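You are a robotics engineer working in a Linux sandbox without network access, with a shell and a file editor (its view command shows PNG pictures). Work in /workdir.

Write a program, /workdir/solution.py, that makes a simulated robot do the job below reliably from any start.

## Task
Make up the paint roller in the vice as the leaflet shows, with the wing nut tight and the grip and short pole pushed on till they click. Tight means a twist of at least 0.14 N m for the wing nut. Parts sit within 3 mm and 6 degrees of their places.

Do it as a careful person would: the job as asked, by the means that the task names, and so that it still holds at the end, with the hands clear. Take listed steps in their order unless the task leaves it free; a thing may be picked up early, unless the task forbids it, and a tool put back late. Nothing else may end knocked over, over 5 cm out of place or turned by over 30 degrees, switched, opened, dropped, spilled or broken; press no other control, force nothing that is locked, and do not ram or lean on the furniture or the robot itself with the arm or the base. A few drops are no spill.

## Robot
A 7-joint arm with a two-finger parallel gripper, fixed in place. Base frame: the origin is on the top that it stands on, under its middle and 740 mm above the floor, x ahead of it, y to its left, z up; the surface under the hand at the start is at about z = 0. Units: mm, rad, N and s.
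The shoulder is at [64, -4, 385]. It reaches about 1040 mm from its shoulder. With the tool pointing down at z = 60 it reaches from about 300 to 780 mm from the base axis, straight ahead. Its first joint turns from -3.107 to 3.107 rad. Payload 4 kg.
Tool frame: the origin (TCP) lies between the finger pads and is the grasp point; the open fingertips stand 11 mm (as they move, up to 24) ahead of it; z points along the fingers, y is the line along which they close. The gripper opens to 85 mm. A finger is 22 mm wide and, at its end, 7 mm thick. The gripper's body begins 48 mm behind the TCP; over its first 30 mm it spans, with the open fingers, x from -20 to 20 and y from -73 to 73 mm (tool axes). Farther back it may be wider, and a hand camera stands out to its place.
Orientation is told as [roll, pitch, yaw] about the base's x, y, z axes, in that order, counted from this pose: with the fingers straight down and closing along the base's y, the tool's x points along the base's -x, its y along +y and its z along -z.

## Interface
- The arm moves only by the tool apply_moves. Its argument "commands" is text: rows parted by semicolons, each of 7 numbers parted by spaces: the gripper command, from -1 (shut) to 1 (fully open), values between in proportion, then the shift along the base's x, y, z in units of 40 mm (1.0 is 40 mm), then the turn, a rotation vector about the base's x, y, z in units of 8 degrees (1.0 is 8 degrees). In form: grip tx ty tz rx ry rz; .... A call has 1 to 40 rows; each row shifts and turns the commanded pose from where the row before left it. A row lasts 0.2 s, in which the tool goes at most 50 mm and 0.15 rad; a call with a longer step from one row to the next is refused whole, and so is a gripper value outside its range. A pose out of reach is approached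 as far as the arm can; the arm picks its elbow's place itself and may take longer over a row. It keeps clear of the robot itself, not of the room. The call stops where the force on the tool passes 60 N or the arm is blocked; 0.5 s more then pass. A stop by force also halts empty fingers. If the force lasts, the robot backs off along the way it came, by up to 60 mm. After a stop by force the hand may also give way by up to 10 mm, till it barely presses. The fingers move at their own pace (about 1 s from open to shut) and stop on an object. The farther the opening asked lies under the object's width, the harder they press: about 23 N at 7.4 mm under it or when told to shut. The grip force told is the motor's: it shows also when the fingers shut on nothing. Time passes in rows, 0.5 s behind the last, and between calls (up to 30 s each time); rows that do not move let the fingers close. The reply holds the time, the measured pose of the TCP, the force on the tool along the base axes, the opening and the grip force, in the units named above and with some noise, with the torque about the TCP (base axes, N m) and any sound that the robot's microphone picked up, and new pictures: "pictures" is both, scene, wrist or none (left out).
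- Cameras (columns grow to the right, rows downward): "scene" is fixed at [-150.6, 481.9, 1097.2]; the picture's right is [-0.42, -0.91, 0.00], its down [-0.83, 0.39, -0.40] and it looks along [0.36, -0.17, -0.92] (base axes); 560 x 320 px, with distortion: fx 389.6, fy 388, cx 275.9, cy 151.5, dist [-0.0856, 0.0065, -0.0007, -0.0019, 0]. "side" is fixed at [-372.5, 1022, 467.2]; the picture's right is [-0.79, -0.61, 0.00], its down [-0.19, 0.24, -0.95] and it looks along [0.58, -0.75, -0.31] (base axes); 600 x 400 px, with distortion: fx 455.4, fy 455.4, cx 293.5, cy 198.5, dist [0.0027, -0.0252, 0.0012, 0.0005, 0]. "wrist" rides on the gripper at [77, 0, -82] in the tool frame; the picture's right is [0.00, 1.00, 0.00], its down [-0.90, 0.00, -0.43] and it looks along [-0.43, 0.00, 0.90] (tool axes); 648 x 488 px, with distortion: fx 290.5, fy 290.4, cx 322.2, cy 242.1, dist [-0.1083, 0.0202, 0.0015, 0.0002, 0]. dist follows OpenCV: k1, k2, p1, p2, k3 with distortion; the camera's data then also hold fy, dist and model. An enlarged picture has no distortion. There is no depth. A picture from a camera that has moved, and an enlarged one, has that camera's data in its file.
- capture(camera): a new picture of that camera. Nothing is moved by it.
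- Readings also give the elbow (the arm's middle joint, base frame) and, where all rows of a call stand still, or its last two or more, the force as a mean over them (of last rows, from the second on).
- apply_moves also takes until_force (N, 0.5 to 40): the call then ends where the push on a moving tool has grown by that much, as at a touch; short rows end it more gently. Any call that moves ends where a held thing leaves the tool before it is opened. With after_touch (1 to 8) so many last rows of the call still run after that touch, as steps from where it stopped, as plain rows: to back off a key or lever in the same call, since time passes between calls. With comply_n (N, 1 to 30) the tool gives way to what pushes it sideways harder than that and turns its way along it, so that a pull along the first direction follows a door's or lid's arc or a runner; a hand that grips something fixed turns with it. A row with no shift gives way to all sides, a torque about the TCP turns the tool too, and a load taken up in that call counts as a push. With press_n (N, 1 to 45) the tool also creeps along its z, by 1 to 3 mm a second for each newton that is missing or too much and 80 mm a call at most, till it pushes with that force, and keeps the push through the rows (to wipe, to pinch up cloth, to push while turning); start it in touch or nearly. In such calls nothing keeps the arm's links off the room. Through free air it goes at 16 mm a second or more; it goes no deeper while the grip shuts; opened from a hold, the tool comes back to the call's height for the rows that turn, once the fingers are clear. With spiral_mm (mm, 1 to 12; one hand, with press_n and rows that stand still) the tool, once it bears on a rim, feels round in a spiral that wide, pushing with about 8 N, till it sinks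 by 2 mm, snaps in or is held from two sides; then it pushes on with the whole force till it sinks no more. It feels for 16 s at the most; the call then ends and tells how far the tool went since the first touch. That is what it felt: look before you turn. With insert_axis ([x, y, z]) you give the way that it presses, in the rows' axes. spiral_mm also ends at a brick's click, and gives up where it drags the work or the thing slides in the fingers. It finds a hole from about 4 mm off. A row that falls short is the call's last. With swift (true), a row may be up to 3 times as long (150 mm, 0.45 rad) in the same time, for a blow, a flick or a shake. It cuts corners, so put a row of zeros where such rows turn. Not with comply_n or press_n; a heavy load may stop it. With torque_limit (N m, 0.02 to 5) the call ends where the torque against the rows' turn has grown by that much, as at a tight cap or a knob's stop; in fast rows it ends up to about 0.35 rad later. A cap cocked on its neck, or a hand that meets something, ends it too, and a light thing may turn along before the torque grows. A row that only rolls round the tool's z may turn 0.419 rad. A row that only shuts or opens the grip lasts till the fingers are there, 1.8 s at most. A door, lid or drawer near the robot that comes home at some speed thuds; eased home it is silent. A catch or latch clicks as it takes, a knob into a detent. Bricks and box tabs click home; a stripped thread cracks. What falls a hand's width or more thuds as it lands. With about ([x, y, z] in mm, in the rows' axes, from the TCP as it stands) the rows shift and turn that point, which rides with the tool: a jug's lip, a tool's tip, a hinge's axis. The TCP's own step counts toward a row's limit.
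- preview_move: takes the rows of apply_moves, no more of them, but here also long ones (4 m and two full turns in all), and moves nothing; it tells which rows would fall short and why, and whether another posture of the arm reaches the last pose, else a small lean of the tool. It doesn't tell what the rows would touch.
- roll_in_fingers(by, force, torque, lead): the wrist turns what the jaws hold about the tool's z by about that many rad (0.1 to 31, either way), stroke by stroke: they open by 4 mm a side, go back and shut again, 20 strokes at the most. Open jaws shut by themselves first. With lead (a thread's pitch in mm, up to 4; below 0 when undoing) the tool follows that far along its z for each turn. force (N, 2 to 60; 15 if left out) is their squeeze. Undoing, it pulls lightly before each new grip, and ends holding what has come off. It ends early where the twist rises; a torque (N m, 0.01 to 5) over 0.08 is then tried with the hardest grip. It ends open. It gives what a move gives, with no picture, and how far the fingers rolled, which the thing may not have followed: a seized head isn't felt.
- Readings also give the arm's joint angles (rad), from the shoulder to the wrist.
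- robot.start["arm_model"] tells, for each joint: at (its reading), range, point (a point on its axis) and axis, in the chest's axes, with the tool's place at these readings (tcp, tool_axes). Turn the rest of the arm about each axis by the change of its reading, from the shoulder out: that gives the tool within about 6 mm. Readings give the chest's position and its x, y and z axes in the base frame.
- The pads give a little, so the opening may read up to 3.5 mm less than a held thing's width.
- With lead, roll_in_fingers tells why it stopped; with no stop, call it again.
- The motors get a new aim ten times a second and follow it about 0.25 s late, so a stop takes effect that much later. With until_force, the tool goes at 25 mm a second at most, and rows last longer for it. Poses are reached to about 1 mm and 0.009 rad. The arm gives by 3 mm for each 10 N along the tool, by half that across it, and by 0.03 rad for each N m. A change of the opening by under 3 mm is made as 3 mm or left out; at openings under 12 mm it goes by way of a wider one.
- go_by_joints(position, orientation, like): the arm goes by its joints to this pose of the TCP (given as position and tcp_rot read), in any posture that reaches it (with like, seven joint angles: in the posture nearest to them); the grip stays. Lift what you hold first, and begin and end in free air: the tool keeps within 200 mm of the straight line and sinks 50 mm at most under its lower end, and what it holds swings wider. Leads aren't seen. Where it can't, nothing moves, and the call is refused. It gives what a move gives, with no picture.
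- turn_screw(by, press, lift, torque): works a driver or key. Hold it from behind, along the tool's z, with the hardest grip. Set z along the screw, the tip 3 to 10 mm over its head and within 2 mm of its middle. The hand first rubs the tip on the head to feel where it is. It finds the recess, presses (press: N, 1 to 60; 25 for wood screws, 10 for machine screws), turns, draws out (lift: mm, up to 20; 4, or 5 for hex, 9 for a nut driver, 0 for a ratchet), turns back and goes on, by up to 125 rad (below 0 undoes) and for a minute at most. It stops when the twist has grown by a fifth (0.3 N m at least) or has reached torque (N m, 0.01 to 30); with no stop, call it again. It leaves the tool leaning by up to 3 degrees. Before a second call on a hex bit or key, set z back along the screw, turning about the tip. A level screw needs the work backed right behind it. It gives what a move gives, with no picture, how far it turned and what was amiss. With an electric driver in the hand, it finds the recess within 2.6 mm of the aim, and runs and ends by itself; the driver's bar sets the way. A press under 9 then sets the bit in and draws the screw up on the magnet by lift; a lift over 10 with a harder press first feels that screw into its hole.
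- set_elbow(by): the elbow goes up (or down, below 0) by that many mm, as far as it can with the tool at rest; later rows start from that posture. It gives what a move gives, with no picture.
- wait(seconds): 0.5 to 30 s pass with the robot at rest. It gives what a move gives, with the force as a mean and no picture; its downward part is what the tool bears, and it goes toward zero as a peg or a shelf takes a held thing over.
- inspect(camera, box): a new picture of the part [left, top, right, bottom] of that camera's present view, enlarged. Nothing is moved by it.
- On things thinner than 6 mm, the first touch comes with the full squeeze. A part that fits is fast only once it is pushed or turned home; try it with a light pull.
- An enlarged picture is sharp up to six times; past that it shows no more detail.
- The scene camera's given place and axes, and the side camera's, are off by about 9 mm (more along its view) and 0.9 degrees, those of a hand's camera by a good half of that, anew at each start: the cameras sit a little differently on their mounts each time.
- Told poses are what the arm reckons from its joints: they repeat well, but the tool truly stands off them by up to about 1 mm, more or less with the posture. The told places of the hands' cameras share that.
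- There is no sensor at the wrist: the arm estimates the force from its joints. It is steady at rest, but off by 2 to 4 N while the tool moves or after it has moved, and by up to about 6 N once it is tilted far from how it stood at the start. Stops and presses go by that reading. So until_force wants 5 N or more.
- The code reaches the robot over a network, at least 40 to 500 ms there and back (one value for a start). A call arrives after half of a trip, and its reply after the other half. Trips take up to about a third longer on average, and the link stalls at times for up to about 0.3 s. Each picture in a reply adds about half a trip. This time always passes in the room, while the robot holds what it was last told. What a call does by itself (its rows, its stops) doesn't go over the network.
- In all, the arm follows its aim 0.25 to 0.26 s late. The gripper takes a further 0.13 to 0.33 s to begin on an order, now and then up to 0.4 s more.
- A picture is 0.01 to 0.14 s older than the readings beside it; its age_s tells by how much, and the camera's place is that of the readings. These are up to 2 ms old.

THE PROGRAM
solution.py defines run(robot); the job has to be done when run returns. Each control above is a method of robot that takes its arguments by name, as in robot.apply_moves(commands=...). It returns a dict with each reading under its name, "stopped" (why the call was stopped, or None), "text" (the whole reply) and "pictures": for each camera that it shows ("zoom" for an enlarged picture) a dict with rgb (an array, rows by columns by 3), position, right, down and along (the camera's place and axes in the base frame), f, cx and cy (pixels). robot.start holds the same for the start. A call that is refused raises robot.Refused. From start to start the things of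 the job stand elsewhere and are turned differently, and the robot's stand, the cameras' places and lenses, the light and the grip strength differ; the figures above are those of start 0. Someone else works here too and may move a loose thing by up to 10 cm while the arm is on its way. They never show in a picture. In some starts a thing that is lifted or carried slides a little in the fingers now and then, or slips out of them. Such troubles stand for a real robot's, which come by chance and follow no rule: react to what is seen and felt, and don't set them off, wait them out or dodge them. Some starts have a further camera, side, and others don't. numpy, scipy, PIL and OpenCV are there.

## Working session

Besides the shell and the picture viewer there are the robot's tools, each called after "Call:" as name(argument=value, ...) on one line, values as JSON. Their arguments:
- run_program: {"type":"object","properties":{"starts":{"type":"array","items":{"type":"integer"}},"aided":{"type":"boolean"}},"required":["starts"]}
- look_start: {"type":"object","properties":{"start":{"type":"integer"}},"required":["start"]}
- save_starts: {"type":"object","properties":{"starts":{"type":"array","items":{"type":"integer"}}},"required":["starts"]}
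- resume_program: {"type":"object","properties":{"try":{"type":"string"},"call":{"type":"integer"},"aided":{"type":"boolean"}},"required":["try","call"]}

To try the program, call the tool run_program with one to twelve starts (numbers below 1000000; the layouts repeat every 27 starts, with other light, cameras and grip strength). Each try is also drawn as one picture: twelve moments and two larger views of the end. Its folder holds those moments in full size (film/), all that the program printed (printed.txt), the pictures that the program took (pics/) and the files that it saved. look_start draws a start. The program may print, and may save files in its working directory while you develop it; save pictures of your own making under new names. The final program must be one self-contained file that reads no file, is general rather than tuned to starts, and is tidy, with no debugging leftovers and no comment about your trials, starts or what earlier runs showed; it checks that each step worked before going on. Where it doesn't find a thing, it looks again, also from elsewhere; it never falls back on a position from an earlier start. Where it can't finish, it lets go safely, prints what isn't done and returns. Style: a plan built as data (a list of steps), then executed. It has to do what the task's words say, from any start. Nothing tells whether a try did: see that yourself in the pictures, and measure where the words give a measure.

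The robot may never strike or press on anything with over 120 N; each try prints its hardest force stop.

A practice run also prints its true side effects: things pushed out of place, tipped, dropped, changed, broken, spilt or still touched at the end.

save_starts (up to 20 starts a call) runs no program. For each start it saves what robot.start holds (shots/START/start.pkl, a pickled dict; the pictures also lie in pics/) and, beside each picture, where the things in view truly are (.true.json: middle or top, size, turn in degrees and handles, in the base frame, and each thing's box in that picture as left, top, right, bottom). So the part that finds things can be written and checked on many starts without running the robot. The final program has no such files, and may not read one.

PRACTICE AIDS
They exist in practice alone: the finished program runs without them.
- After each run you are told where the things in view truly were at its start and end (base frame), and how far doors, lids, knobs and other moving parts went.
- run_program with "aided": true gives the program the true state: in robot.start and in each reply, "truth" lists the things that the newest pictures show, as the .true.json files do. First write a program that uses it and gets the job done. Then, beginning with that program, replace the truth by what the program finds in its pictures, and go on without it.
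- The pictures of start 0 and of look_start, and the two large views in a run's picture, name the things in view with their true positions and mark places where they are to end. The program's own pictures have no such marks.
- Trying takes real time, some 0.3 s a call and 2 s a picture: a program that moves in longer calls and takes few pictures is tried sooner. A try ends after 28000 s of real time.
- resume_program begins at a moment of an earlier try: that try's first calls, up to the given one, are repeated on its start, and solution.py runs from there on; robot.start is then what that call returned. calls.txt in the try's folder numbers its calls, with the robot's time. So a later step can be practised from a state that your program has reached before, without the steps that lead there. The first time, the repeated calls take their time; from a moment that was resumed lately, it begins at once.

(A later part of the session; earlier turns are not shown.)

```bash
cd /workdir; cat src/h_eyes.py src/i_scene.py
```

```text
# ---------------------------------------------------------------- looking with the hand's camera

SIGHT = turn(0.14 * Y)
PAD = [(-10.75, -27), (10.75, -27), (10.75, 6.75), (7.5, 10), (-7.5, 10), (-10.75, 6.75)]
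OPEN_PADS = Body(tuple(Slab(PAD, *sorted((side * inner, side * outer)), frame_at(axes=LEVEL))
                       for side in (1, -1) for inner, outer in ((42.5, 43.87), (43.87, 49.24))), 1.5)
PADS_SEEM_NEARER = 0.76


class Eyes:
    """Takes the hand's camera to where it sees a place, and takes pictures."""

    def __init__(self, arm):
        self.arm, self.mount = arm, np.zeros(6)
        self.first = arm.robot.start["pictures"]["wrist"]
        self.places = [inverse(arm.measured) @ View(self.first).told]

    @property
    def camera(self):
        """The camera's told place in the tool's frame."""
        mean = np.mean(self.places, 0)
        return frame_at(mean[:3, 3], Rotation.from_matrix(mean[:3, :3]).as_matrix())

    def tool_at(self, view):
        return view.told @ inverse(self.camera)

    def view(self, picture):
        balls = hand_balls(self.arm.width)
        balls = balls[balls[:, 2] > -80]
        view = View(picture, self.mount, np.c_[out_of(self.arm.measured, balls[:, :3]), balls[:, 3] + 1])
        self.places.append(inverse(self.arm.measured) @ view.told)
        return view

    def picture(self):
        return self.view(self.arm.robot.capture(camera="wrist")["pictures"]["wrist"])

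    def pretend(self, rgb):
        """A view of these pixels from where the camera is now."""
        right, down, along, position = (self.arm.measured @ self.camera)[:3].T
        return View(dict(self.first, rgb=rgb, position=position, right=right, down=down, along=along), self.mount)

    def zoom(self, points, margin=6.0):
        """An enlarged picture of these points and the margin round them."""
        view = self.pretend(self.first["rgb"])
        size = vec(*view.rgb.shape[1::-1])
        pixels = np.clip(view.project(points), 0, size)
        low, high = pixels.min(0), pixels.max(0)
        border = margin * view.lens[0, 0] / length(points - view.eye).min()
        half = size / 2 * np.clip(((high - low + 2 * border) / size).max(), 1 / 6, 1)
        middle = np.clip((low + high) / 2, half, size - half)
        corners = np.r_[middle - half, middle + half].round().astype(int).tolist()
        return self.view(self.arm.robot.inspect(camera="wrist", box=corners)["pictures"]["zoom"])

    def calibrate(self, views, middle):
        """Find how the camera sits: across its sight from the marks in the top, along it from the open pads."""
        self.mount = calibrate(views, middle, [STAND, COLUMN])
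        view, tool = self.pretend(np.mean([view.rgb for view in views], 0)), self.arm.measured
        pads, score = fit(OPEN_PADS.at(tool), [view], (3, 3, 3, 0, 0, 0), (4, 2, 1, 0.7))
        if score > 0.5:
            self.mount[2] -= (pads.frame - tool)[:3, 3] @ view.frame[:3, 2] + PADS_SEEM_NEARER
        for view in views:
            view.remount(self.mount)

    def face(self, target, distance, tilt, side, azimuth=None, wanted=None, skip=()):
        """Look at the target from about this distance, tilt off the vertical and side; azimuth: the tool's own turn.

        wanted: points that no body but those in skip should hide."""
        arm, camera, options = self.arm, self.camera[:3, 3], []
        azimuths = around(8) + side if azimuth is None else azimuth + vec(0, 0.3, -0.3, 0.8, -0.8, np.pi)
        for farther, steeper, aside in itertools.product((0, 60, 140), (0, -0.25, 0.25), around(8)):
            toward = -UP * np.cos(tilt + steeper) - heading(side + aside) * np.sin(tilt + steeper)
            eye = target - toward * (distance + farther)
            cost = farther / 80 + 4 * abs(steeper) + 3 * abs(wrap(aside)) * np.sin(tilt)
            if wanted is not None:
                cost += 10 * hidden(eye, wanted, arm.bodies((*skip, "unknown", "clutter")), 0.13).mean()
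            for angle in azimuths:
                axes = axes_from(toward, heading(angle)) @ SIGHT
                turned = 1 + axes[2, 2] if azimuth is None else 2 * abs(wrap(angle - azimuth))
                options.append((cost + turned, [frame_at(eye - axes @ camera, axes)]))
        options.sort(key=lambda option: option[0])
        for first in range(0, len(options), 48):
            batch = options[first:first + 48]
            room = arm.hand_gap(np.array([way[0] for _, way in batch]), arm.balls())
            found = arm.choose([option for option, gap in zip(batch, room) if gap > 20], 0.6)
            if found:
                arm.travel(found)
                return arm.rows([], 2)
        raise Failed("there is no place to look from")


# ---------------------------------------------------------------- finding things

LIKELY, SURE = 0.36, 0.5       # shares of a part's edges that pictures must show


def unknown(height):
    """What may stand anywhere on the top, as long as it has not been seen."""
    return Body((box((-1500, 1500), (-1500, 1500), (0, height)),), frame=np.eye(4))


def blue_spots(views):
    """Places within reach where the views show the blue of the vice, the bluest first."""
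    votes, spots = np.zeros((100, 100), np.float32), []
    for view in views:
        red, green = view.tones[..., 1], view.tones[..., 2]
        pixels = np.argwhere((red < -0.1) & (red < 0.7 * green) & (green < 0))[:, ::-1]
        if len(pixels):
            points = view.on_level(pixels, 15)
            points = points[(length(points) < 850) & (STAND.distance(points, 60) > 60)]
            areas = (length(points - view.eye) / view.lens[0, 0]) ** 2
            votes += np.histogram2d(*points.T[:2], 100, [(-1000, 1000)] * 2, weights=areas)[0]
    for _ in range(3):
        cell = np.unravel_index(cv2.GaussianBlur(votes, (0, 0), 2).argmax(), votes.shape)
        near = np.argwhere(votes > 0)
        near = near[length(near - cell) < 4.5]
        if votes[tuple(near.T)].sum() > 800:
            spots.append(vec(*(np.average(near, 0, votes[tuple(near.T)]) * 20 - 990), 15))
        votes[tuple(near.T)] = 0
    return spots


def best_of(fits):
    return max(fits, key=lambda fitted: fitted[1])


def tilted(body, tilt):
    """A body tilted about its top, and standing as low as before."""
    points = skin(body)[:, :3]
    top = vec(*body.middle[:2], points[:, 2].max())
    move = frame_at(top, turn(tilt)) @ frame_at(-top)
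    return body.at(shifted(move @ body.frame, (points[:, 2].min() - out_of(move, points)[:, 2].min()) * UP))


class Scene:
    """Knows where things are; `things` (name: body) is what the arm keeps clear of."""

    def __init__(self, robot):
        self.things = {"unknown": unknown(270)}
        self.arm = Arm(robot, self.things)
        self.eyes = Eyes(self.arm)
        self.bench, self.mounted = None, []

    def named(self, *names):
        return [self.things[name] for name in names if name in self.things]

    def others(self, *skip):
        """The bodies that may hide something."""
        return self.arm.bodies((*skip, "unknown", "clutter", "room"))

    def set_bench(self, bench):
        self.bench = bench
        self.things.update(vice=VICE.at(bench), wire=WIRE.at(bench), room=ROOM.at(bench))

    def find_vice(self):
        places = blue_spots([View(picture) for picture in self.arm.robot.start["pictures"].values()])
        places += [450 * heading(bearing(self.arm.measured[:3, 3]) + angle) for angle in (0, 0.6, -0.6)]
        clamped = Body(VICE.solids + WIRE.solids, 6.0)
        for place in places:
            self.eyes.face(place, 450, 0.1, bearing(-place))
            for spot in blue_spots([self.eyes.picture()]):
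                view = self.eyes.zoom(spot[None], 170)
                body, score = best_of(fit(clamped.at(frame_at(spot * (1, 1, 0), turn(angle * UP)) @ frame_at((0, 40, 0))),
                                          [view], (15, 15, 8, 0, 0, 0.2), (14, 10, 7, 5, 3, 2, 1.5)) for angle in around(24))
                note("vice", spot, body.frame[:3, 3], score)
                if score > 0.2:
                    return self.set_bench(shifted(body.frame, -body.frame[2, 3] * UP))
        raise Failed("the vice is not to be seen")

    def look_over(self, count, spread=(50, 200), turned=0.0):
        """Pictures of the whole top from above, from all sides."""
        views, yaw = [], bearing(self.bench[:, 0])
        for number, angle in enumerate(around(count) + turned):
            target = out_of(self.bench, vec(20, 10, 0) + heading(angle) * (*spread, 0))
            self.eyes.face(target, 480 + 50 * (number % 2), 0.25, yaw + 2 * angle, yaw + angle)
            views.append(self.eyes.picture())
        return views

    def survey(self):
        """Learn how the camera sits, and where the vice, the leaflet and the loose parts are."""
        views = self.look_over(10)
        self.eyes.calibrate(views, out_of(self.bench, (0, 50, 0)))
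        clamped = Body(VICE.solids + WIRE.solids, 6.0)
        body, score = best_of(fit(clamped.at(self.bench @ frame_at(shift)), views, (10, 10, 2, 0, 0, 0.05), (12, 8, 5, 3, 2, 1))
                              for shift in ring(10, 6))
        note("bench", body.frame[:3, 3], score, self.eyes.mount)
        if score < 0.2:
            raise Failed("the vice does not show where it was seen first")
        self.set_bench(body.frame)
        face, score = best_of(fit(LEAFLET_FACE.at(self.bench @ frame_at((145, along, 0))), views, (15, 15, 0, 0, 0, 0.04),
                                  (20, 14, 10, 6, 4, 2), tint=(0.2, 1.5, 1.5)) for along in range(-260, -70, 20))
        note("leaflet", into(self.bench, face.frame[:3, 3]), score)
        self.things["leaflet"] = LEAFLET.at(face.frame)
        self.take_stock(views)

    def take_stock(self, views):
        """Find the loose parts, and what else stands about."""
        loose = [part for part in PARTS if part not in self.mounted]
        for part in loose:
            self.things.pop(part.name, None)
        self.things["unknown"] = unknown(160)
        try:
            top = Map(views, self.bench, [STAND, COLUMN, *self.named("vice", "room", "leaflet")])
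            for part in loose:
                self.find(part, top)
            self.things["clutter"] = top.clutter(self.known())
        finally:
            del self.things["unknown"]
        names = [hub.name for hub in (LOWER_HUB, UPPER_HUB) if hub in loose]
        hubs = sorted((self.things.pop(name) for name in names if name in self.things), key=lambda hub: -hub.frame[2, 2])
        self.things.update(zip(names[-1:] if hubs and hubs[0].frame[2, 2] < 0 and len(hubs) == 1 else names, hubs))

    def known(self, *skip):
        return [body for name, body in self.things.items() if name not in (*skip, "unknown", "clutter", "room")]

    def find(self, part, top):
        """Look closely at the likeliest places for a part, till one shows it."""
        guesses, places, best = top.guesses(part, self.known(part.name + " cradles")), [], (None, 0.0)
        while guesses and len(places) < 10:
            match, guess = guesses[0]
            near = [length((other.middle - guess.middle)[:2]) < (100 if part.mark else 22) for _, other in guesses]
            rivals = [other for (alike, other), close in zip(guesses, near) if close and alike > 0.6 * match][:32]
            guesses = [other for other, close in zip(guesses, near) if not close]
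            if match > 0.25:
                score = best_of(fit(rival, top.views, (5, 5, 0, 0, 0, 0.1), (8, 5, 3), top.fixtures) for rival in rivals[:3])[1]
                places.append((match + score - length(guess.middle - self.bench[:3, 3]) / 2500, rivals))
        for _, rivals in sorted(places, key=lambda place: -place[0])[:6]:
            best = best_of([best, self.examine(part, rivals)])
            if best[1] > SURE:
                break
        if best[1] > LIKELY:
            self.things[part.name] = best[0]
            if part.cradles and best[0].middle[2] > 24 and abs(best[0].frame[2, 2]) < 0.05:
                self.things.setdefault(part.name + " cradles", cradles_at(part.cradles).at(best[0].frame))

    def rated(self, views, fits):
        """The best of these fits, and how well the views show it, each by itself."""
        body = best_of(fits)[0]
        return body, np.mean([fit(body, [view], (1, 1, 0, 0, 0, 0.02), (1.5, 1), self.others())[1] for view in views])

    def examine(self, part, rivals):
        """The rival that fits best in enlarged pictures from two sides, and how well."""
        points, views = np.concatenate([skin(rival)[::4, :3] for rival in rivals[:6]]), []
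        middle, axis = points.mean(0), rivals[0].frame[:3, 2]
        side = bearing(np.cross(axis, UP)) if part.cradles else bearing(-middle) + np.pi / 2
        for aside in (0, np.pi):
            try:
                self.eyes.face(middle, 330, 0.3, side + aside, wanted=points[::1 + len(points) // 30])
            except Failed:
                continue
            views.append(self.eyes.zoom(points, 14))
            fits = [fit(rival, views, (6, 6, 0, 0, 0, 0.15), (10, 7, 4, 2.5, 1.5, 1), self.others()) for rival in rivals]
            if best_of(fits)[1] < 0.08:
                break
        if not views:
            return None, 0.0
        body = best_of(fits)[0]
        slides = (0, -7, 7, -14, 14) if part.cradles else (0,)
        body, score = self.rated(views, (fit(body.at(frame @ frame_at(slide * UP)), views, (4, 4, 0, 0, 0, 0.1),
                                             (6, 4, 2.5, 1.5, 1), self.others())
                                         for slide in slides for frame in part.rolls(body.frame)))
        if len(views) == 2 and score < SURE:
            body, score = best_of([(body, score), self.any_lie(part, body, views)])
        note("examine", part.name, body.middle, body.frame[:3, 2], score, sorted(round(f[1], 2) for f in fits)[::-1][:6])
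        show(views, body)
        return body, score

    def any_lie(self, part, rough, views):
        """The best fit near a rough one, of a part that may lie any way, also propped up on something."""
        others, fits = self.others(), [(rough, 0.0)]
        for rest in part.rests:
            lies = [part.body.at(frame) for rolled in part.rolls(rest) for frame in part.lies(rolled, 12)]
            for lie, aside in itertools.product(lies, ring(6, 6 * (len(lies) == 1))):
                start = lie.at(shifted(lie.frame, (rough.middle - lie.middle) * (1, 1, 0) + aside))
                fits.append(fit(start, views, (6, 6, 0, 0, 0, 0.15), (8, 5, 3, 2, 1.2), others))
        fits.sort(key=lambda fitted: -fitted[1])
        resting = self.rated(views, fits)
        if resting[1] > SURE:
            return resting
        size = np.ptp(skin(rough)[:, :2], axis=0).max()
        starts = [rough] + [body for body, _ in fits[:2]]
        starts += [part.body.at(shifted(rest, rough.middle * (1, 1, 0))) for rest in part.rests if abs(rest[2, 2]) > 0.9]
        propped = self.rated(views, (fit(tilted(start, tilt), views, (5, 5, 5, 0.2, 0.2, 0.2), (8, 6, 4, 3, 2, 1.2, 1), others)
                                     for start in starts for tilt in ring(min(0.3, 25 / size), 6)))
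        return propped if propped[1] > max(SURE, resting[1] + 0.1) else resting

    def measure_wire(self):
        """Fix the axle and the shank in close pictures from several sides."""
        views, yaw = [], bearing(self.bench[:, 0])
        tip = out_of(self.bench, [(0, 0, AXLE_TIP - back) for back in (0, 15, 30)])
        shank = out_of(self.bench, [(0, -along, SHANK_HEIGHT) for along in (100, 125, SHANK_TIP)])
        for points, tilt, side in ((tip, 0.7, 1.0), (tip, 0.7, 3.1), (tip, 0.7, 5.2), (shank, 0.6, np.pi), (shank, 0.5, 0)):
            self.eyes.face(points.mean(0), 170, tilt, yaw + side, wanted=points, skip=["wire"])
            views.append(self.eyes.zoom(points, 10))
        rods, score = fit(Body((AXLE, SHANK), 1.5, self.bench), views, (2, 2, 1.5, 0.002, 0.002, 0.01), (3, 2, 1, 0.7, 0.5),
                          self.others("wire"))
        note("wire", rods.frame[:3, 3], out_of(rods.frame, (0, 0, AXLE_TIP)), out_of(rods.frame, (0, -SHANK_TIP, 148)), score)
        show(views, rods)
        if score < 0.25:
            raise Failed("the roller's wire does not show where it should be")
        self.set_bench(rods.frame)

    def confirm(self, part):
        """Look from where the hand is whether a part still lies as it was seen; gives the small move from there to here."""
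        body = self.things.pop(part.name)
        view = self.eyes.zoom(skin(body)[:, :3], 10)
        found, score = best_of(fit(body.at(frame), [view], (3, 3, 0.3, 0, 0, 0.05), (6, 4, 2.5, 1.5, 1), self.others())
                               for frame in part.rolls(body.frame))
        note("confirm", part.name, found.middle, found.middle - body.middle, found.frame[2, 0], score)
        show([view], found)
        if score < LIKELY or length(found.middle - body.middle) > 8:
            raise Failed(f"the {part.name} is no longer where it was seen")
        self.things[part.name] = found
        if length(found.middle - body.middle) > 4 or abs(found.frame[2, 0] - body.frame[2, 0]) > 0.1:
            raise Failed(f"the {part.name} lies a little differently now")
        return found.frame @ inverse(body.frame)

    def off_seat(self, part, frame):
        """How far a part at this frame is from its seat: along its rod, and aside."""
        offset = into(self.bench, frame[:3, 3]) - part.seat[:3, 3]
        return offset @ part.out, length(np.cross(offset, part.out))

    def way_off_rod(self, part, frame=None):
        """The shift that takes a part off its rod; None if it is not on it."""
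        if frame is None and part.name not in self.things:
            return None
        along, aside = self.off_seat(part, self.things[part.name].frame if frame is None else frame)
        if aside > 18 or not -10 < along < part.run:
            return None
        return self.bench[:3, :3] @ part.out * (part.run + 15 - along)

    def look_at_rod(self, part, attempt):
        """Look for a part on its rod, from another side at each attempt; gives how far it is from its seat."""
        seat, out = self.bench @ part.seat, self.bench[:3, :3] @ part.out
        offs = (-6, 0, 6, 12) if part.winged else np.arange(0, min(part.run, 45) if attempt else 22, 7)
        points, others = skin(part.body.at(seat))[:, :3], self.others(part.name)
        if part.clicks:
            tilt, side = 0.2 + 0.3 * (attempt % 2), bearing(self.bench[:, 0]) + np.pi * (1 + attempt // 2)
        else:
            tilt, side = 0.9, bearing(-seat[:3, 3]) + 1.0 - 2.0 * attempt
        self.things.setdefault(part.name, part.body.at(seat))
        self.eyes.face(points.mean(0), 160 + 0.6 * np.ptp(points, axis=0).max(), tilt, side,
                       wanted=points[::1 + len(points) // 30], skip=[part.name])
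        view = self.eyes.zoom(np.r_[points, points + out * offs[-1] * (attempt > 0)], 16)
        about = shifted(seat, part.body.at(seat).middle - seat[:3, 3])
        starts = [spun(shifted(seat, off * out), angle) for off in offs for angle in around(24)[:12 if part.winged else 1]]
        starts += [shifted(seat, 20 * out + aside) for aside in ring(13, 8) if part is SLEEVE and attempt]
        body, score = best_of(fit(part.body.at(start), [view], (1, 1, 3, 0.01, 0.01, 0.15), (5, 3, 2, 1.2, 1), others, about)
                              for start in starts)
        note("seat", part.name, into(seat, body.frame[:3, 3]), body.frame[:3, 2], score)
        show([view], body)
        if score < SURE:
            del self.things[part.name]
            return np.inf
        self.things[part.name] = body
        return self.off_seat(part, body.frame)[0]
```

```bash
cd /workdir; cat src/j_grasp.py src/z_plan.py
```

```text
# ---------------------------------------------------------------- planning how to hold and to mount a part

CLEAR = 1.2
WIDER, BARELY_WIDER = 12.0, 5.0       # how much the fingers open beyond the width of a part
LEAD_IN = 20.0


@dataclass(frozen=True, eq=False)
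class Grasp:
    """The tool's frame in the part's frame, and the part's width between the pads."""
    tool: np.ndarray
    width: float
    cost: float


def grasps(hold, axes, bodies):
    """Places for the pads on a hold, with the tool at these axes and clear of the bodies; best first."""
    tip, balls = fingertip(hold.width), hand_balls(hold.width + 3)
    across, depth = np.array(list(itertools.product((0, 2, -2, 4, -4, 6, -6, 8, -8), (2, 3, 4, 5, 6, 8, 10, 13, 16)))).T
    middles = np.stack([across, 0 * depth, tip - depth], 1)
    line = middles[:, None] + np.linspace(-0.5, 0.5, 25)[:, None] * (hold.end - hold.start) * axes[2]
    inside = np.minimum(11 - np.abs(line[..., 0]), 18.5 - np.abs(line[..., 2] - tip + 18.5))
    covered = np.clip(inside / 2.5, 0, 1).mean(1) * (hold.end - hold.start)
    costs = hold.cost + 8 / np.maximum(covered, 0.1) + 0.03 * np.abs(across) + 0.02 * np.abs(depth - 13)
    tools = frame_at((hold.start + hold.end) / 2 * UP - middles @ axes.T, axes)
    good = (covered > 2.5) & (gaps(out_of(tools, balls[:, :3]), balls[:, 3], bodies) > 0.85)
    return [Grasp(tools[k], hold.width, costs[k]) for k in np.argsort(costs) if good[k]]


def tilt_cost(tools):
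    """Tools that point down and close level are liked best."""
    return 2 * (1 + tools[..., 2, 2]) + 4 * tools[..., 2, 1] ** 2


def setting_down(part, grasp):
    """The rests in which a part held so can be put down, the handiest first: (its rank, the tool's frame)."""
    ends = [np.eye(4)] + ([] if part.reverse is None else [part.reverse])
    for rank, rest in enumerate(part.rests[:1] if part.cradles else part.rests):
        tools = np.concatenate([spun(rest @ end, around(2)) @ grasp.tool for end in ends])
        tool = tools[tilt_cost(tools).argmin()]
        if tool[2, 2] < -0.45 and lowest(tool[None], hand_balls(grasp.width))[0] > 0:
            yield rank, tool


def tight_cost(room):
    return 0.08 * np.maximum(5 - room, 0) ** 2


class Planner:
    """Finds routes for the hand; `tried` holds the tool's frames at which taking a part has just failed."""

    def __init__(self, scene):
        self.scene, self.arm, self.tried = scene, scene.arm, []

    def room_along(self, starts, ends, balls, skip=()):
        """The gaps round balls on the tool, step by step, along straight ways of about one length."""
        count = 2 + int(length(ends[0, :3, 3] - starts[0, :3, 3]) / 8)
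        frames = np.linspace(starts, ends, count, axis=1).reshape(-1, 4, 4)
        return self.arm.hand_gap(frames, balls, skip).reshape(-1, count)

    def holdings(self, part):
        """The grasps that the top leaves free: (least cost, grasp, the tool's frames for it).

        A part that lies on a wing is taken with the fingers level, and low down."""
        lying_at, seat = self.scene.things[part.name].frame, inverse(self.scene.bench @ part.seat)
        near = [part.body.at(np.eye(4))] + [body.at(seat @ body.frame)
                                            for body in self.scene.named(*(other.name for other in self.scene.mounted))]
        frames = [lying_at] + ([] if part.reverse is None else [lying_at @ part.reverse])
        if part.on_wing(lying_at):
            axis = lying_at[:3, 2]
            frames = [frame_at(lying_at[:3, 3] + 2 * (axis - UP), axes_from(axis, np.cross(UP, axis)))]
        frames = np.concatenate([spun(frame, around(2 if part.winged else 36)) for frame in frames])
        for hold, lean in itertools.product(part.holds, around(36)):
            axes, balls = turn(np.pi / 2 * UP) @ turn(lean * Y) @ TOOL_DOWN, hand_balls(hold.width)
            rises = frames[:, 2, :3] @ axes
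            left = frames[(rises[:, 2] < -0.45) & (np.abs(rises[:, 1]) < 0.55)]
            for grasp in (grasps(hold, axes, near) or grasps(hold, axes, near[:1])) if len(left) else []:
                tools = left @ grasp.tool
                free = lowest(tools, balls) > CLEAR
                if free.any():
                    grasp = replace(grasp, tool=inverse(lying_at) @ tools[free][0]) if part.winged else grasp
                    yield grasp.cost + tilt_cost(tools[free]).min(), grasp, tools[free]
                left = left[~free]

    def reaching(self, part, grasp, tools, costs=0.0, wider=WIDER):
        """The best route to take a part at one of these frames of the tool: above, near, there, raised, away.

        Between above and near it may step aside, round what hangs over the part."""
        hand, load = hand_balls(grasp.width + wider), skin(part.body.at(inverse(grasp.tool)))
        rises = (out_of(tools, load[:, :3])[..., 2].max(1) - lowest(tools, hand) + 4)[:, None]
        sides, off_rod = tools[:, :3, 1], self.scene.way_off_rod(part)
        nears, raised = shifted(tools, rises * unit(UP - sides * sides[:, 2:])), shifted(tools, rises * UP)
        room, costs = self.room_along(nears, tools, hand).min(1), costs + grasp.cost + tilt_cost(tools)
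        for tried in self.tried:
            change = inverse(tried) @ tools
            costs += 1.5 * ((length(change[:, :3, 3]) < 12) & (np.abs(change[:, 1, 1]) * change[:, 2, 2] > 0.95))
        options, left = [], np.flatnonzero(room > 0)
        for aside in ring(30, 8):
            if not len(left):
                break
            aboves = shifted(nears[left], 35 * UP + aside)
            upper = self.room_along(aboves, nears[left], hand).min(1)
            if aside.any():
                upper = np.minimum(upper, self.room_along(aboves, raised[left], load, [part.name]).min(1) - 2)
            leaving = [raised[left], aboves] if off_rod is None else [shifted(tools[left], off_rod)] * 2
            ways = np.stack([aboves, nears[left], tools[left], *leaving], 1)
            dearer = tight_cost(np.minimum(room[left], upper)) + 0.3 * aside.any()
            options += zip((costs[left] + dearer)[upper > 0], ways[upper > 0])
            left = left[upper < np.minimum(room[left], 4)]
        return self.arm.choose(options)

    def mounting(self, part, grasp):
        """The best route that brings a held part onto its rod: before the rod, home or as near as can be, away."""
        out, lead = self.scene.bench[:3, :3] @ part.out, part.run + LEAD_IN
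        homes = spun(self.scene.bench @ part.seat, around(24)) @ grasp.tool
        starts, hand, needed = shifted(homes, lead * out), hand_balls(grasp.width + WIDER), 4.0 if part.slide else 0.0
        room = np.minimum.accumulate(self.room_along(starts, homes, hand), 1)
        reached = (room > needed).sum(1) - 1
        short = lead * (1 - reached / (room.shape[1] - 1))
        ends = shifted(homes, short[:, None] * out)
        ways = np.stack([starts, ends, shifted(ends, -80 * ends[:, :3, 2])], 1)
        least = np.minimum(room[np.arange(len(room)), reached], self.room_along(ends, ways[:, 2], hand).min(1))
        costs = tilt_cost(homes) + tight_cost(least) + 0.05 * short
        good = (least > needed) & (short <= part.slide)
        return self.arm.choose(zip(costs[good], ways[good]))

    def fetching(self, part, wider):
        """The best grasp for taking a part and mounting it, and the route to take it by; None if there is none.

        With a grasp that does not do for mounting, the part is to be put down and taken anew."""
        best, least = None, np.inf
        for floor, grasp, tools in sorted(self.holdings(part), key=lambda holding: holding[0]):
            seated = 0.7 + tilt_cost(spun(self.scene.bench @ part.seat, around(24)) @ grasp.tool).min()
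            taking = floor + seated + 0.7 < least and self.reaching(part, grasp, tools, wider=wider)
            if taking and taking.cost + seated < least:
                mounting = self.mounting(part, grasp)
                cost = taking.cost + (mounting.cost if mounting else 12 + 2 * next(setting_down(part, grasp), (3,))[0])
                if cost < least:
                    best, least = (grasp, taking), cost
        return best

    def ways_clear(self, part):
        """Level shifts of a part that nothing is in the way of, and after which the fingers fit better: (cost, shift)."""
        body, others = self.scene.things[part.name], self.arm.bodies([part.name])
        points, strokes = skin(body)[:, :3], np.arange(0, 130, 10)[:, None]
        holdings = sorted(self.holdings(part), key=lambda holding: holding[0])[:12:2]
        for angle in bearing(body.frame[:, 2]) + around(4 if np.ptp(points[:, :2], axis=0).max() > 85 else 16):
            shifts, fits = strokes * heading(angle), []
            room = gaps(points + shifts[:, None], 0 * points[:, 0], others)
            shifts = shifts[np.minimum.accumulate(room) > min(room[0] - 3, 2)]
            for _, grasp, tools in holdings:
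                there = shifted(tools[::1 + len(tools) // 16, None], shifts)
                hand = hand_balls(grasp.width + WIDER)
                fits.extend(gaps(out_of(there.reshape(-1, 4, 4), hand[:, :3]), hand[:, 3], others).reshape(there.shape[:2]))
            costs = length(shifts) / 30 - (np.clip(fits, -15, 15).max(0) + np.clip(fits, -15, 15).mean(0)) / 4
            better = np.flatnonzero(costs[:costs.argmin() + 1] < costs[0] - 0.2)[::-3]
            yield from zip(costs[better], shifts[better])

    def pushing(self, part):
        """The best route to move a part into the open with the shut fingers: above, at it, beyond, away.

        They push it from behind, or roll it from on top."""
        body, hand, options = self.scene.things[part.name], hand_balls(0), []
        heights = skin(body)[:, 2]
        for cost, shift in self.ways_clear(part):
            way, angle = unit(shift), bearing(shift)
            rolls = not part.winged and length(np.cross(body.frame[:3, 2], np.cross(way, UP))) < 0.35
            for aside, lean, yaw in itertools.product((0, 5, -5), ring(0.35, 4) + ring(0.8, 8)[1:], angle + around(4)):
                axes = turn(turn(angle * UP) @ lean) @ turn(yaw * UP) @ TOOL_DOWN
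                level = frame_at(body.middle * (1, 1, 0) + aside * np.cross(UP, way) - fingertip(0) * axes[:, 2], axes)
                level = shifted(level, (heights.min() + 3.5 - lowest(level[None], hand)[0]) * UP)
                nearings = [(shifted(level, np.arange(-240, 0, 3)[:, None] * way), 5, shift + 4 * way, abs(axes[:, 0] @ way))]
                if rolls and abs(axes[:, 0] @ way) > 0.99:
                    nearings.append((shifted(level, np.arange(70, 0, -1)[:, None] * UP - 8 * way), 0.5, 34 * way, 1.5))
                for nearing, gap, stroke, dearer in nearings:
                    at = nearing[np.argmax(gaps(out_of(nearing, hand[:, :3]), hand[:, 3], [body]) < gap)]
                    route = shifted(at, np.array([-70 * axes[:, 2], 0 * X, stroke, stroke - 70 * axes[:, 2]]))
                    least = self.room_along(route[:-1], route[1:], hand, [part.name]).min()
                    if least > 1:
                        options.append((cost + dearer + tight_cost(least) + tilt_cost(level) + 0.2 * abs(aside), route))
        return self.arm.choose(options)

    def putting_down(self, part, grasp, was):
        """The best route to put a held part down: back in its cradles, or on a free spot, lying as handily as can be."""
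        if part.name + " cradles" in self.scene.things and was[2, 3] > 24 and self.scene.way_off_rod(part, was) is None:
            return self.reaching(part, grasp, was[None] @ grasp.tool)
        spots = out_of(self.scene.bench, [(x, y, 0) for x in range(-260, 120, 30) for y in range(-300, 260, 30)]) * (1, 1, 0)
        room = np.min([body.distance(spots + 12 * UP, 200) for body in self.arm.bodies()] + [np.full(len(spots), 200)], 0)
        costs = np.abs(length(spots) - 520) / 150 - room / 25
        best = np.argsort(costs)[:4]
        places = frame_at(spots[best, None], turn(np.outer(around(12), UP))).reshape(-1, 4, 4)
        for _, tool in setting_down(part, grasp):
            route = self.reaching(part, grasp, places @ tool, np.repeat(costs[best], 12))
            if route:
                return route
        return self.reaching(part, grasp, was[None] @ grasp.tool)


# ---------------------------------------------------------------- the plan

@dataclass(frozen=True)
class Step:
    words: str
    do: callable
    attempts: int = 12


PLAN = [
    Step("find the vice", lambda job: job.scene.find_vice(), 3),
    Step("find the parts", lambda job: job.scene.survey(), 3),
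    Step("measure the roller's wire", lambda job: job.scene.measure_wire(), 2),
    Step("put the spacer on the axle", lambda job: job.mount(SPACER)),
    Step("put the lower hub on the axle", lambda job: job.mount(LOWER_HUB)),
    Step("put the sleeve on the lower hub", lambda job: job.mount(SLEEVE)),
    Step("put the upper hub in the sleeve", lambda job: job.mount(UPPER_HUB)),
    Step("put the wing nut on the axle", lambda job: job.mount(NUT)),
    Step("tighten the wing nut", Job.tighten),
    Step("push the grip on till it clicks", lambda job: job.mount(GRIP)),
    Step("push the pole in till it clicks", lambda job: job.mount(POLE)),
]
LAST_STEP = Step("let go and take the hand clear", Job.withdraw, 3)


def carry_out(step, job):
    """Try a step till it has worked; tells whether it has."""
    for job.attempt in range(step.attempts):
        try:
            job.recover()
            step.do(job)
            return True
        except (Failed, ValueError, IndexError, cv2.error) as trouble:
            note(traceback.format_exc() if not isinstance(trouble, Failed) else "")
            print(f"Trouble, trying to {step.words}: {trouble}.")
    return False


def run(robot):
    job = Job(robot)
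    left = list(itertools.dropwhile(lambda step: carry_out(step, job), PLAN))
    if not carry_out(LAST_STEP, job):
        left.append(LAST_STEP)
    print("Not done: " + "; ".join(step.words for step in left) + "." if left else "The roller is made up.")
```

```bash
cd /workdir; cat src/k_work.py
```

```text
# ---------------------------------------------------------------- the work

TOUCH = 6.0
SEARCH = [0 * X] + [radius * heading(eighth * np.pi / 4) for radius in (1.4, 2.8) for eighth in (2, 6, 0, 4, 1, 5, 3, 7)]
SLIPS = ([shift for slide in (5, 10, 16, 23) for shift in ring(slide, 8)[1:]]
         + [pitch * UP for pitch in (0, 0.12, -0.12, 0.25, -0.25, 0.4, -0.4)])
NUT_HOME = 232.0
NUT_BOSS = Grasp(frame_at(28 * UP, TOOL_DOWN), 14.0, 0.0)


class Job:
    """The steps of the job. Each raises Failed where it did not work, and can be begun again after recover()."""

    def __init__(self, robot):
        self.scene = Scene(robot)
        self.arm, self.eyes, self.things = self.scene.arm, self.scene.eyes, self.scene.things
        self.planner, self.attempt = Planner(self.scene), 0
        self.part = self.grasp = self.was = self.aside = None
        self.way_out, self.clicked = [], set()

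    def hold(self, part, grasp):
        self.part, self.grasp = part, grasp
        self.arm.load = part.body.at(inverse(grasp.tool))

    def expect_hold(self):
        if abs(self.arm.width - self.grasp.width) > 4:
            raise Failed(f"the {self.part.name} is not in the fingers as it was")

    def let_go(self, frame):
        """Leave the held part, which is at this frame, and draw back."""
        self.arm.relax()
        self.arm.set_opening(max(self.arm.width, self.grasp.width) + WIDER)
        self.things[self.part.name] = self.part.body.at(frame)
        self.grasp = self.arm.load = None
        self.draw_back()

    def draw_back(self):
        """Follow the way out, whose last frame is the nearest, into free air."""
        while self.way_out:
            self.arm.move(self.way_out.pop(), 6.0)

    def lower(self, *frames):
        """Come down gently through these frames; a touch short of one is a failure."""
        arm = self.arm
        for frame in frames:
            self.way_out.append(arm.aim)
            rest = 6 * unit((frame - arm.aim)[:3, 3]) * (frame is frames[-1])
            for _ in range(3):
                if arm.feel(shifted(frame, -rest), TOUCH, 3.0) and rest.any():
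                    arm.steer(shifted(frame, -rest))
                    arm.feel(shifted(arm.aim, rest), TOUCH, 1.5)
                if length(arm.measured[:3, 3] - frame[:3, 3]) < 2.5:
                    break
            else:
                raise Failed("something is in the hand's way")

    def take(self, part):
        """Pick a part up."""
        for wider, trim in ((WIDER, 0), (WIDER, 8), (BARELY_WIDER, 16)):
            self.things["clutter"] = replace(self.things["clutter"], trim=trim)
            found = self.planner.fetching(part, wider)
            if found:
                break
        else:
            self.push_clear(part)
            raise Failed(f"the {part.name} lay too close to something else")
        arm, (grasp, route) = self.arm, found
        note("take", part.name, inverse(grasp.tool)[:3, 2:].T, (route.way[0] - route.way[2])[:3, 3], route.cost)
        arm.set_opening(grasp.width + wider)
        arm.travel(route)
        arm.rows([], 2)
        above, near, there, raised, away = self.scene.confirm(part) @ route.way
        self.was, lying_at = there @ inverse(grasp.tool), self.things[part.name].frame
        self.planner.tried.append(there)
        arm.move(above)
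        del self.things[part.name]
        self.lower(near, there)
        if part.on_wing(lying_at):
            self.touch_top(there)
            grasp = replace(grasp, tool=inverse(self.was) @ arm.measured, width=grasp.width - 1)
        arm.set_opening(0)
        note("shut", self.arm.width, into(there, self.arm.measured[:3, 3]), self.arm.force)
        if abs(arm.width - grasp.width) > 4:
            arm.set_opening(max(arm.width, grasp.width) + wider)
            self.draw_back()
            raise Failed(f"the fingers did not shut on the {part.name}")
        self.hold(part, grasp)
        self.way_out = [away, raised]
        self.draw_back()
        self.expect_hold()
        self.planner.tried.clear()

    def push_clear(self, part):
        """Push or roll a part along the top, gently, to where the fingers fit round it."""
        arm, route = self.arm, self.planner.pushing(part)
        if route:
            note("push", part.name, route.way[:, :3, 3], route.way[1, :3, 2])
            arm.set_opening(0)
            arm.travel(route)
        middle = self.things.pop(part.name).middle
        if not route:
            raise Failed(f"the hand cannot get at the {part.name}")
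        above, at, beyond, _ = route.way
        self.lower(at)
        if lowest(at[None], hand_balls(0))[0] > middle[2]:
            arm.feel(shifted(at, -4 * UP), TOUCH, 1.0)
        for _ in range(3):
            if arm.feel(shifted(arm.aim, (beyond - arm.aim)[:3, 3] * (1, 1, 0)), 1.5 * TOUCH, 3.0):
                break
        self.way_out = [shifted(arm.measured, (above - at)[:3, 3] + 3 * unit((at - beyond)[:3, 3]))]
        self.draw_back()
        arm.set_opening(85)

    def touch_top(self, frame):
        """Go on down from this frame till the fingertips just touch the top."""
        for _ in range(2):
            self.arm.feel(shifted(frame, -6 * UP), TOUCH, 1.0)
            note("touch", (self.arm.measured - frame)[:3, 3], self.arm.force)
        self.arm.move(shifted(self.arm.measured, 0.5 * UP))

    def in_fingers(self, view, tool):
        """The held part as a view shows it, how well, and its move from where it was thought, about the pads."""
        load, others, roll = self.arm.load, self.scene.others(), 0.08 if self.part.winged else 0.01
        pads = tool @ frame_at((0, 0, fingertip(self.grasp.width) - 8))
        thought = inverse(pads) @ tool @ load.frame

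        def fitted(slip, give):
            start = load.at(pads @ frame_at((slip[0], 0, slip[1]), turn(slip[2] * Y)) @ thought)
            body, score = fit(start, [view], (give, 0.5, give, roll, 0.07, roll), (5, 3, 2, 1.2, 0.8), others, pads)
            return body, score, inverse(pads) @ body.frame @ inverse(thought)

        firm = fitted(0 * X, 0.5)
        stayed = length(firm[2][:3, 3]) < 1.8
        if stayed and firm[1] > 0.6:
            return firm
        slipped = best_of(fitted(slip, 2) for slip in SLIPS)
        return firm if stayed and firm[1] > slipped[1] - 0.04 else slipped

    def look_in_hand(self):
        """See how the part lies in the fingers, and how far aside its rod is; tells whether the part lay as thought."""
        self.arm.rows([], 2)
        self.expect_hold()
        part, bench = self.part, self.scene.bench
        mouth = out_of(bench, part.seat[:3, 3] + part.out * part.run)
        view = self.eyes.zoom(np.r_[out_of(self.arm.measured, skin(self.arm.load)[:, :3]), [mouth]], 12)
        tool = self.eyes.tool_at(view)
        body, score, change = self.in_fingers(view, tool)
        wire = Body((SHANK if part.clicks else AXLE,), 1.0, bench)
        seen, clear = fit(wire, [view], (2, 0, 0, 0, 0, 0), (3, 2, 1), [body, *self.scene.others("wire")], view.frame)
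        self.aside = (seen.frame - wire.frame)[:3, 3] * (clear > 0.2)
        note("in hand", self.part.name, change[:3, 3], np.degrees(turn_between(np.eye(3), change[:3, :3])), self.aside, round(clear, 2), score)
        show([view], body, seen)
        if score < LIKELY:
            raise Failed(f"the {part.name} does not show in the fingers as it should")
        self.hold(part, replace(self.grasp, tool=inverse(body.frame) @ tool))
        return length(change[:3, 3]) + 30 * length(turn_between(np.eye(3), change[:3, :3])) < 4

    def bring(self, part):
        """Carry the held part before its rod; gives the way on from there, as the part's frames."""
        for _ in range(3):
            route = self.planner.mounting(part, self.grasp)
            if not route:
                raise Failed(f"the {part.name} cannot be mounted as it is held")
            way = route.way @ self.arm.load.frame
            note("bring", route.cost, way[1][:3, 3])
            self.arm.travel(route)
            if self.look_in_hand():
                return way
        raise Failed(f"the {part.name} keeps moving in the fingers")

    def press_on(self, home, out):
        """Lead the held part along its rod, giving way to chamfers, till it gets no farther; gives how far from home."""
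        arm, ahead = self.arm, [np.inf, np.inf, np.inf]
        while True:
            ahead.append((arm.measured @ arm.load.frame - home)[:3, 3] @ out)
            note("   press", ahead[-1], arm.force, into(home, (arm.measured @ arm.load.frame)[:3, 3]))
            if ahead[-1] < 1 or ahead[-1] > ahead[-3] - 0.4:
                return ahead[-1]
            arm.feel(shifted(arm.aim, -(ahead[-1] + 1.5) * out), TOUCH, 1.5)
            self.expect_hold()

    def thread(self, part, home):
        """Lead the held part along its rod to this frame; where it catches, feel round for the way on."""
        arm, out = self.arm, self.scene.bench[:3, :3] @ part.out
        ahead = part.run + 6 - (home - self.scene.bench @ part.seat)[:3, 3] @ out
        for offset in SEARCH:
            arm.steer(shifted(home, ahead * out + self.aside + home[:3, :3] @ offset) @ self.grasp.tool)
            ahead = self.press_on(home, out)
            note("thread", offset, ahead)
            if ahead < 3.5:
                return
            ahead += 6
            arm.move(shifted(arm.aim, 6 * out), 2.0)
            self.look_in_hand()
        raise Failed(f"the {part.name} does not go onto its rod")

    def click(self, part):
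        """Push the held part on till it clicks."""
        arm, out = self.arm, self.scene.bench[:3, :3] @ part.out
        for _ in range(16):
            if "snap" in arm.heard or "click" in arm.heard:
                return self.clicked.add(part)
            arm.move(shifted(arm.aim, -1.5 * out))
            note("push", arm.force, arm.measured[:3, 3])
        raise Failed(f"the {part.name} does not click")

    def sits(self, part):
        """Look whether a part is in its place."""
        off = self.scene.look_at_rod(part, self.attempt)
        if abs(off) < 3 and (part in self.clicked or not part.clicks):
            self.scene.mounted.append(part)
            if not part.winged:
                self.things[part.name] = part.body.at(self.scene.bench @ part.seat)
        return part in self.scene.mounted

    def mount(self, part):
        """Fetch a part from wherever it is now, and put it in its place."""
        scene = self.scene
        if self.part is part and (part.name not in self.things or scene.way_off_rod(part) is not None) and self.sits(part):
            return
        if part.name not in self.things:
            scene.take_stock(scene.look_over(6, turned=0.4 * self.attempt))
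        if part.name not in self.things:
            raise Failed(f"the {part.name} is not to be found")
        self.take(part)
        self.clicked.discard(part)
        start, home, away = self.bring(part) @ self.grasp.tool
        self.way_out, self.arm.heard = [start], ""
        self.thread(part, home @ self.arm.load.frame)
        if part.clicks:
            self.click(part)
        self.way_out = [away]
        self.let_go(scene.bench @ part.seat)
        if not self.sits(part):
            raise Failed(f"the {part.name} does not sit in its place")

    def tighten(self):
        """Turn the wing nut down by half turns, till it stops."""
        arm, axle = self.arm, self.scene.bench
        if self.attempt and self.scene.look_at_rod(NUT, self.attempt) == np.inf:
            raise Failed("the wing nut does not show on the axle")
        nut = into(axle, self.things[NUT.name].frame[:3, 3])[2]
        wings = bearing(self.things[NUT.name].frame[:, 0]) - bearing(axle[:, 0])
        tools = spun(axle @ frame_at(nut * UP), wings + vec(0, np.pi)) @ NUT_BOSS.tool
        route = arm.choose((0, [shifted(tool, 60 * UP), tool, spun(tool, np.pi / 2), spun(tool, np.pi)]) for tool in tools)
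        if not route:
            raise Failed("the hand cannot get at the wing nut")
        arm.set_opening(48)
        arm.travel(route)
        self.lower(route.way[1])
        start = arm.aim
        for stroke in range(20):
            start = shifted(start, -0.5 * UP * (nut - 0.5 * stroke > NUT_HOME))
            arm.set_opening(0)
            if abs(arm.width - NUT_BOSS.width) > 4:
                raise Failed("the wing nut is not between the fingers")
            tight = self.twist(start)
            arm.relax()
            arm.set_opening(48)
            if tight:
                self.way_out = [shifted(arm.aim, 60 * UP)]
                self.draw_back()
                break
            arm.rows(spun(start, np.linspace(np.pi, 0, 10)))
            arm.expect_arrival()
        else:
            raise Failed("the wing nut does not get tight")
        if abs(NUT.seat[2, 3] + self.scene.look_at_rod(NUT, self.attempt) - NUT_HOME) > 3:
            raise Failed("the wing nut is not down on the hub")

    def twist(self, start):
        """Half a turn clockwise from this frame of the tool; tells whether the nut came tight on the way."""
        arm = self.arm
        free = arm.reply["wrist_torque"][2]
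        for _ in range(6):
            done = np.arccos(np.clip(arm.aim[:3, 0] @ start[:3, 0], -1, 1))
            if arm.rows(spun(start, np.arange(np.pi, done, -0.05)[::-1]), torque_limit=0.3):
                note("stroke", arm.reply["wrist_torque"][2] - free, arm.force)
                return False
            for _ in range(8):
                arm.rows([spun(arm.aim, 0.025)])
                note("nip", arm.reply["wrist_torque"][2] - free, arm.width)
                if arm.reply["wrist_torque"][2] - free > 0.55:
                    return True
        raise Failed("the wing nut does not turn freely")

    def put_down(self):
        route = self.planner.putting_down(self.part, self.grasp, self.was)
        if not route:
            raise Failed(f"there is no place to put the {self.part.name} down")
        above, near, there, raised, _ = route.way
        self.arm.travel(route)
        self.lower(raised)
        for _ in range(2):
            self.arm.feel(shifted(there, -2 * UP), TOUCH, 1.5)
        self.way_out.append(near)
        self.let_go(there @ self.arm.load.frame)

    def recover(self):
        """Get into free air with empty fingers."""
        if self.grasp:
            self.arm.set_opening(0)
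        if self.arm.width < (9 if self.way_out else 2):
            self.grasp = self.arm.load = None
        if self.grasp is None and self.arm.opening == 0:
            self.arm.set_opening(self.arm.width + 34)
        self.draw_back()
        if self.grasp:
            self.put_down()

    def withdraw(self):
        """Take the hand well up, clear of everything."""
        self.arm.set_opening(85)
        place = self.arm.robot.start["position"] if self.scene.bench is None else self.scene.bench[:3, 3]
        self.eyes.face(vec(*place[:2], 100), 450, 0.1, bearing(-vec(*place)))
```

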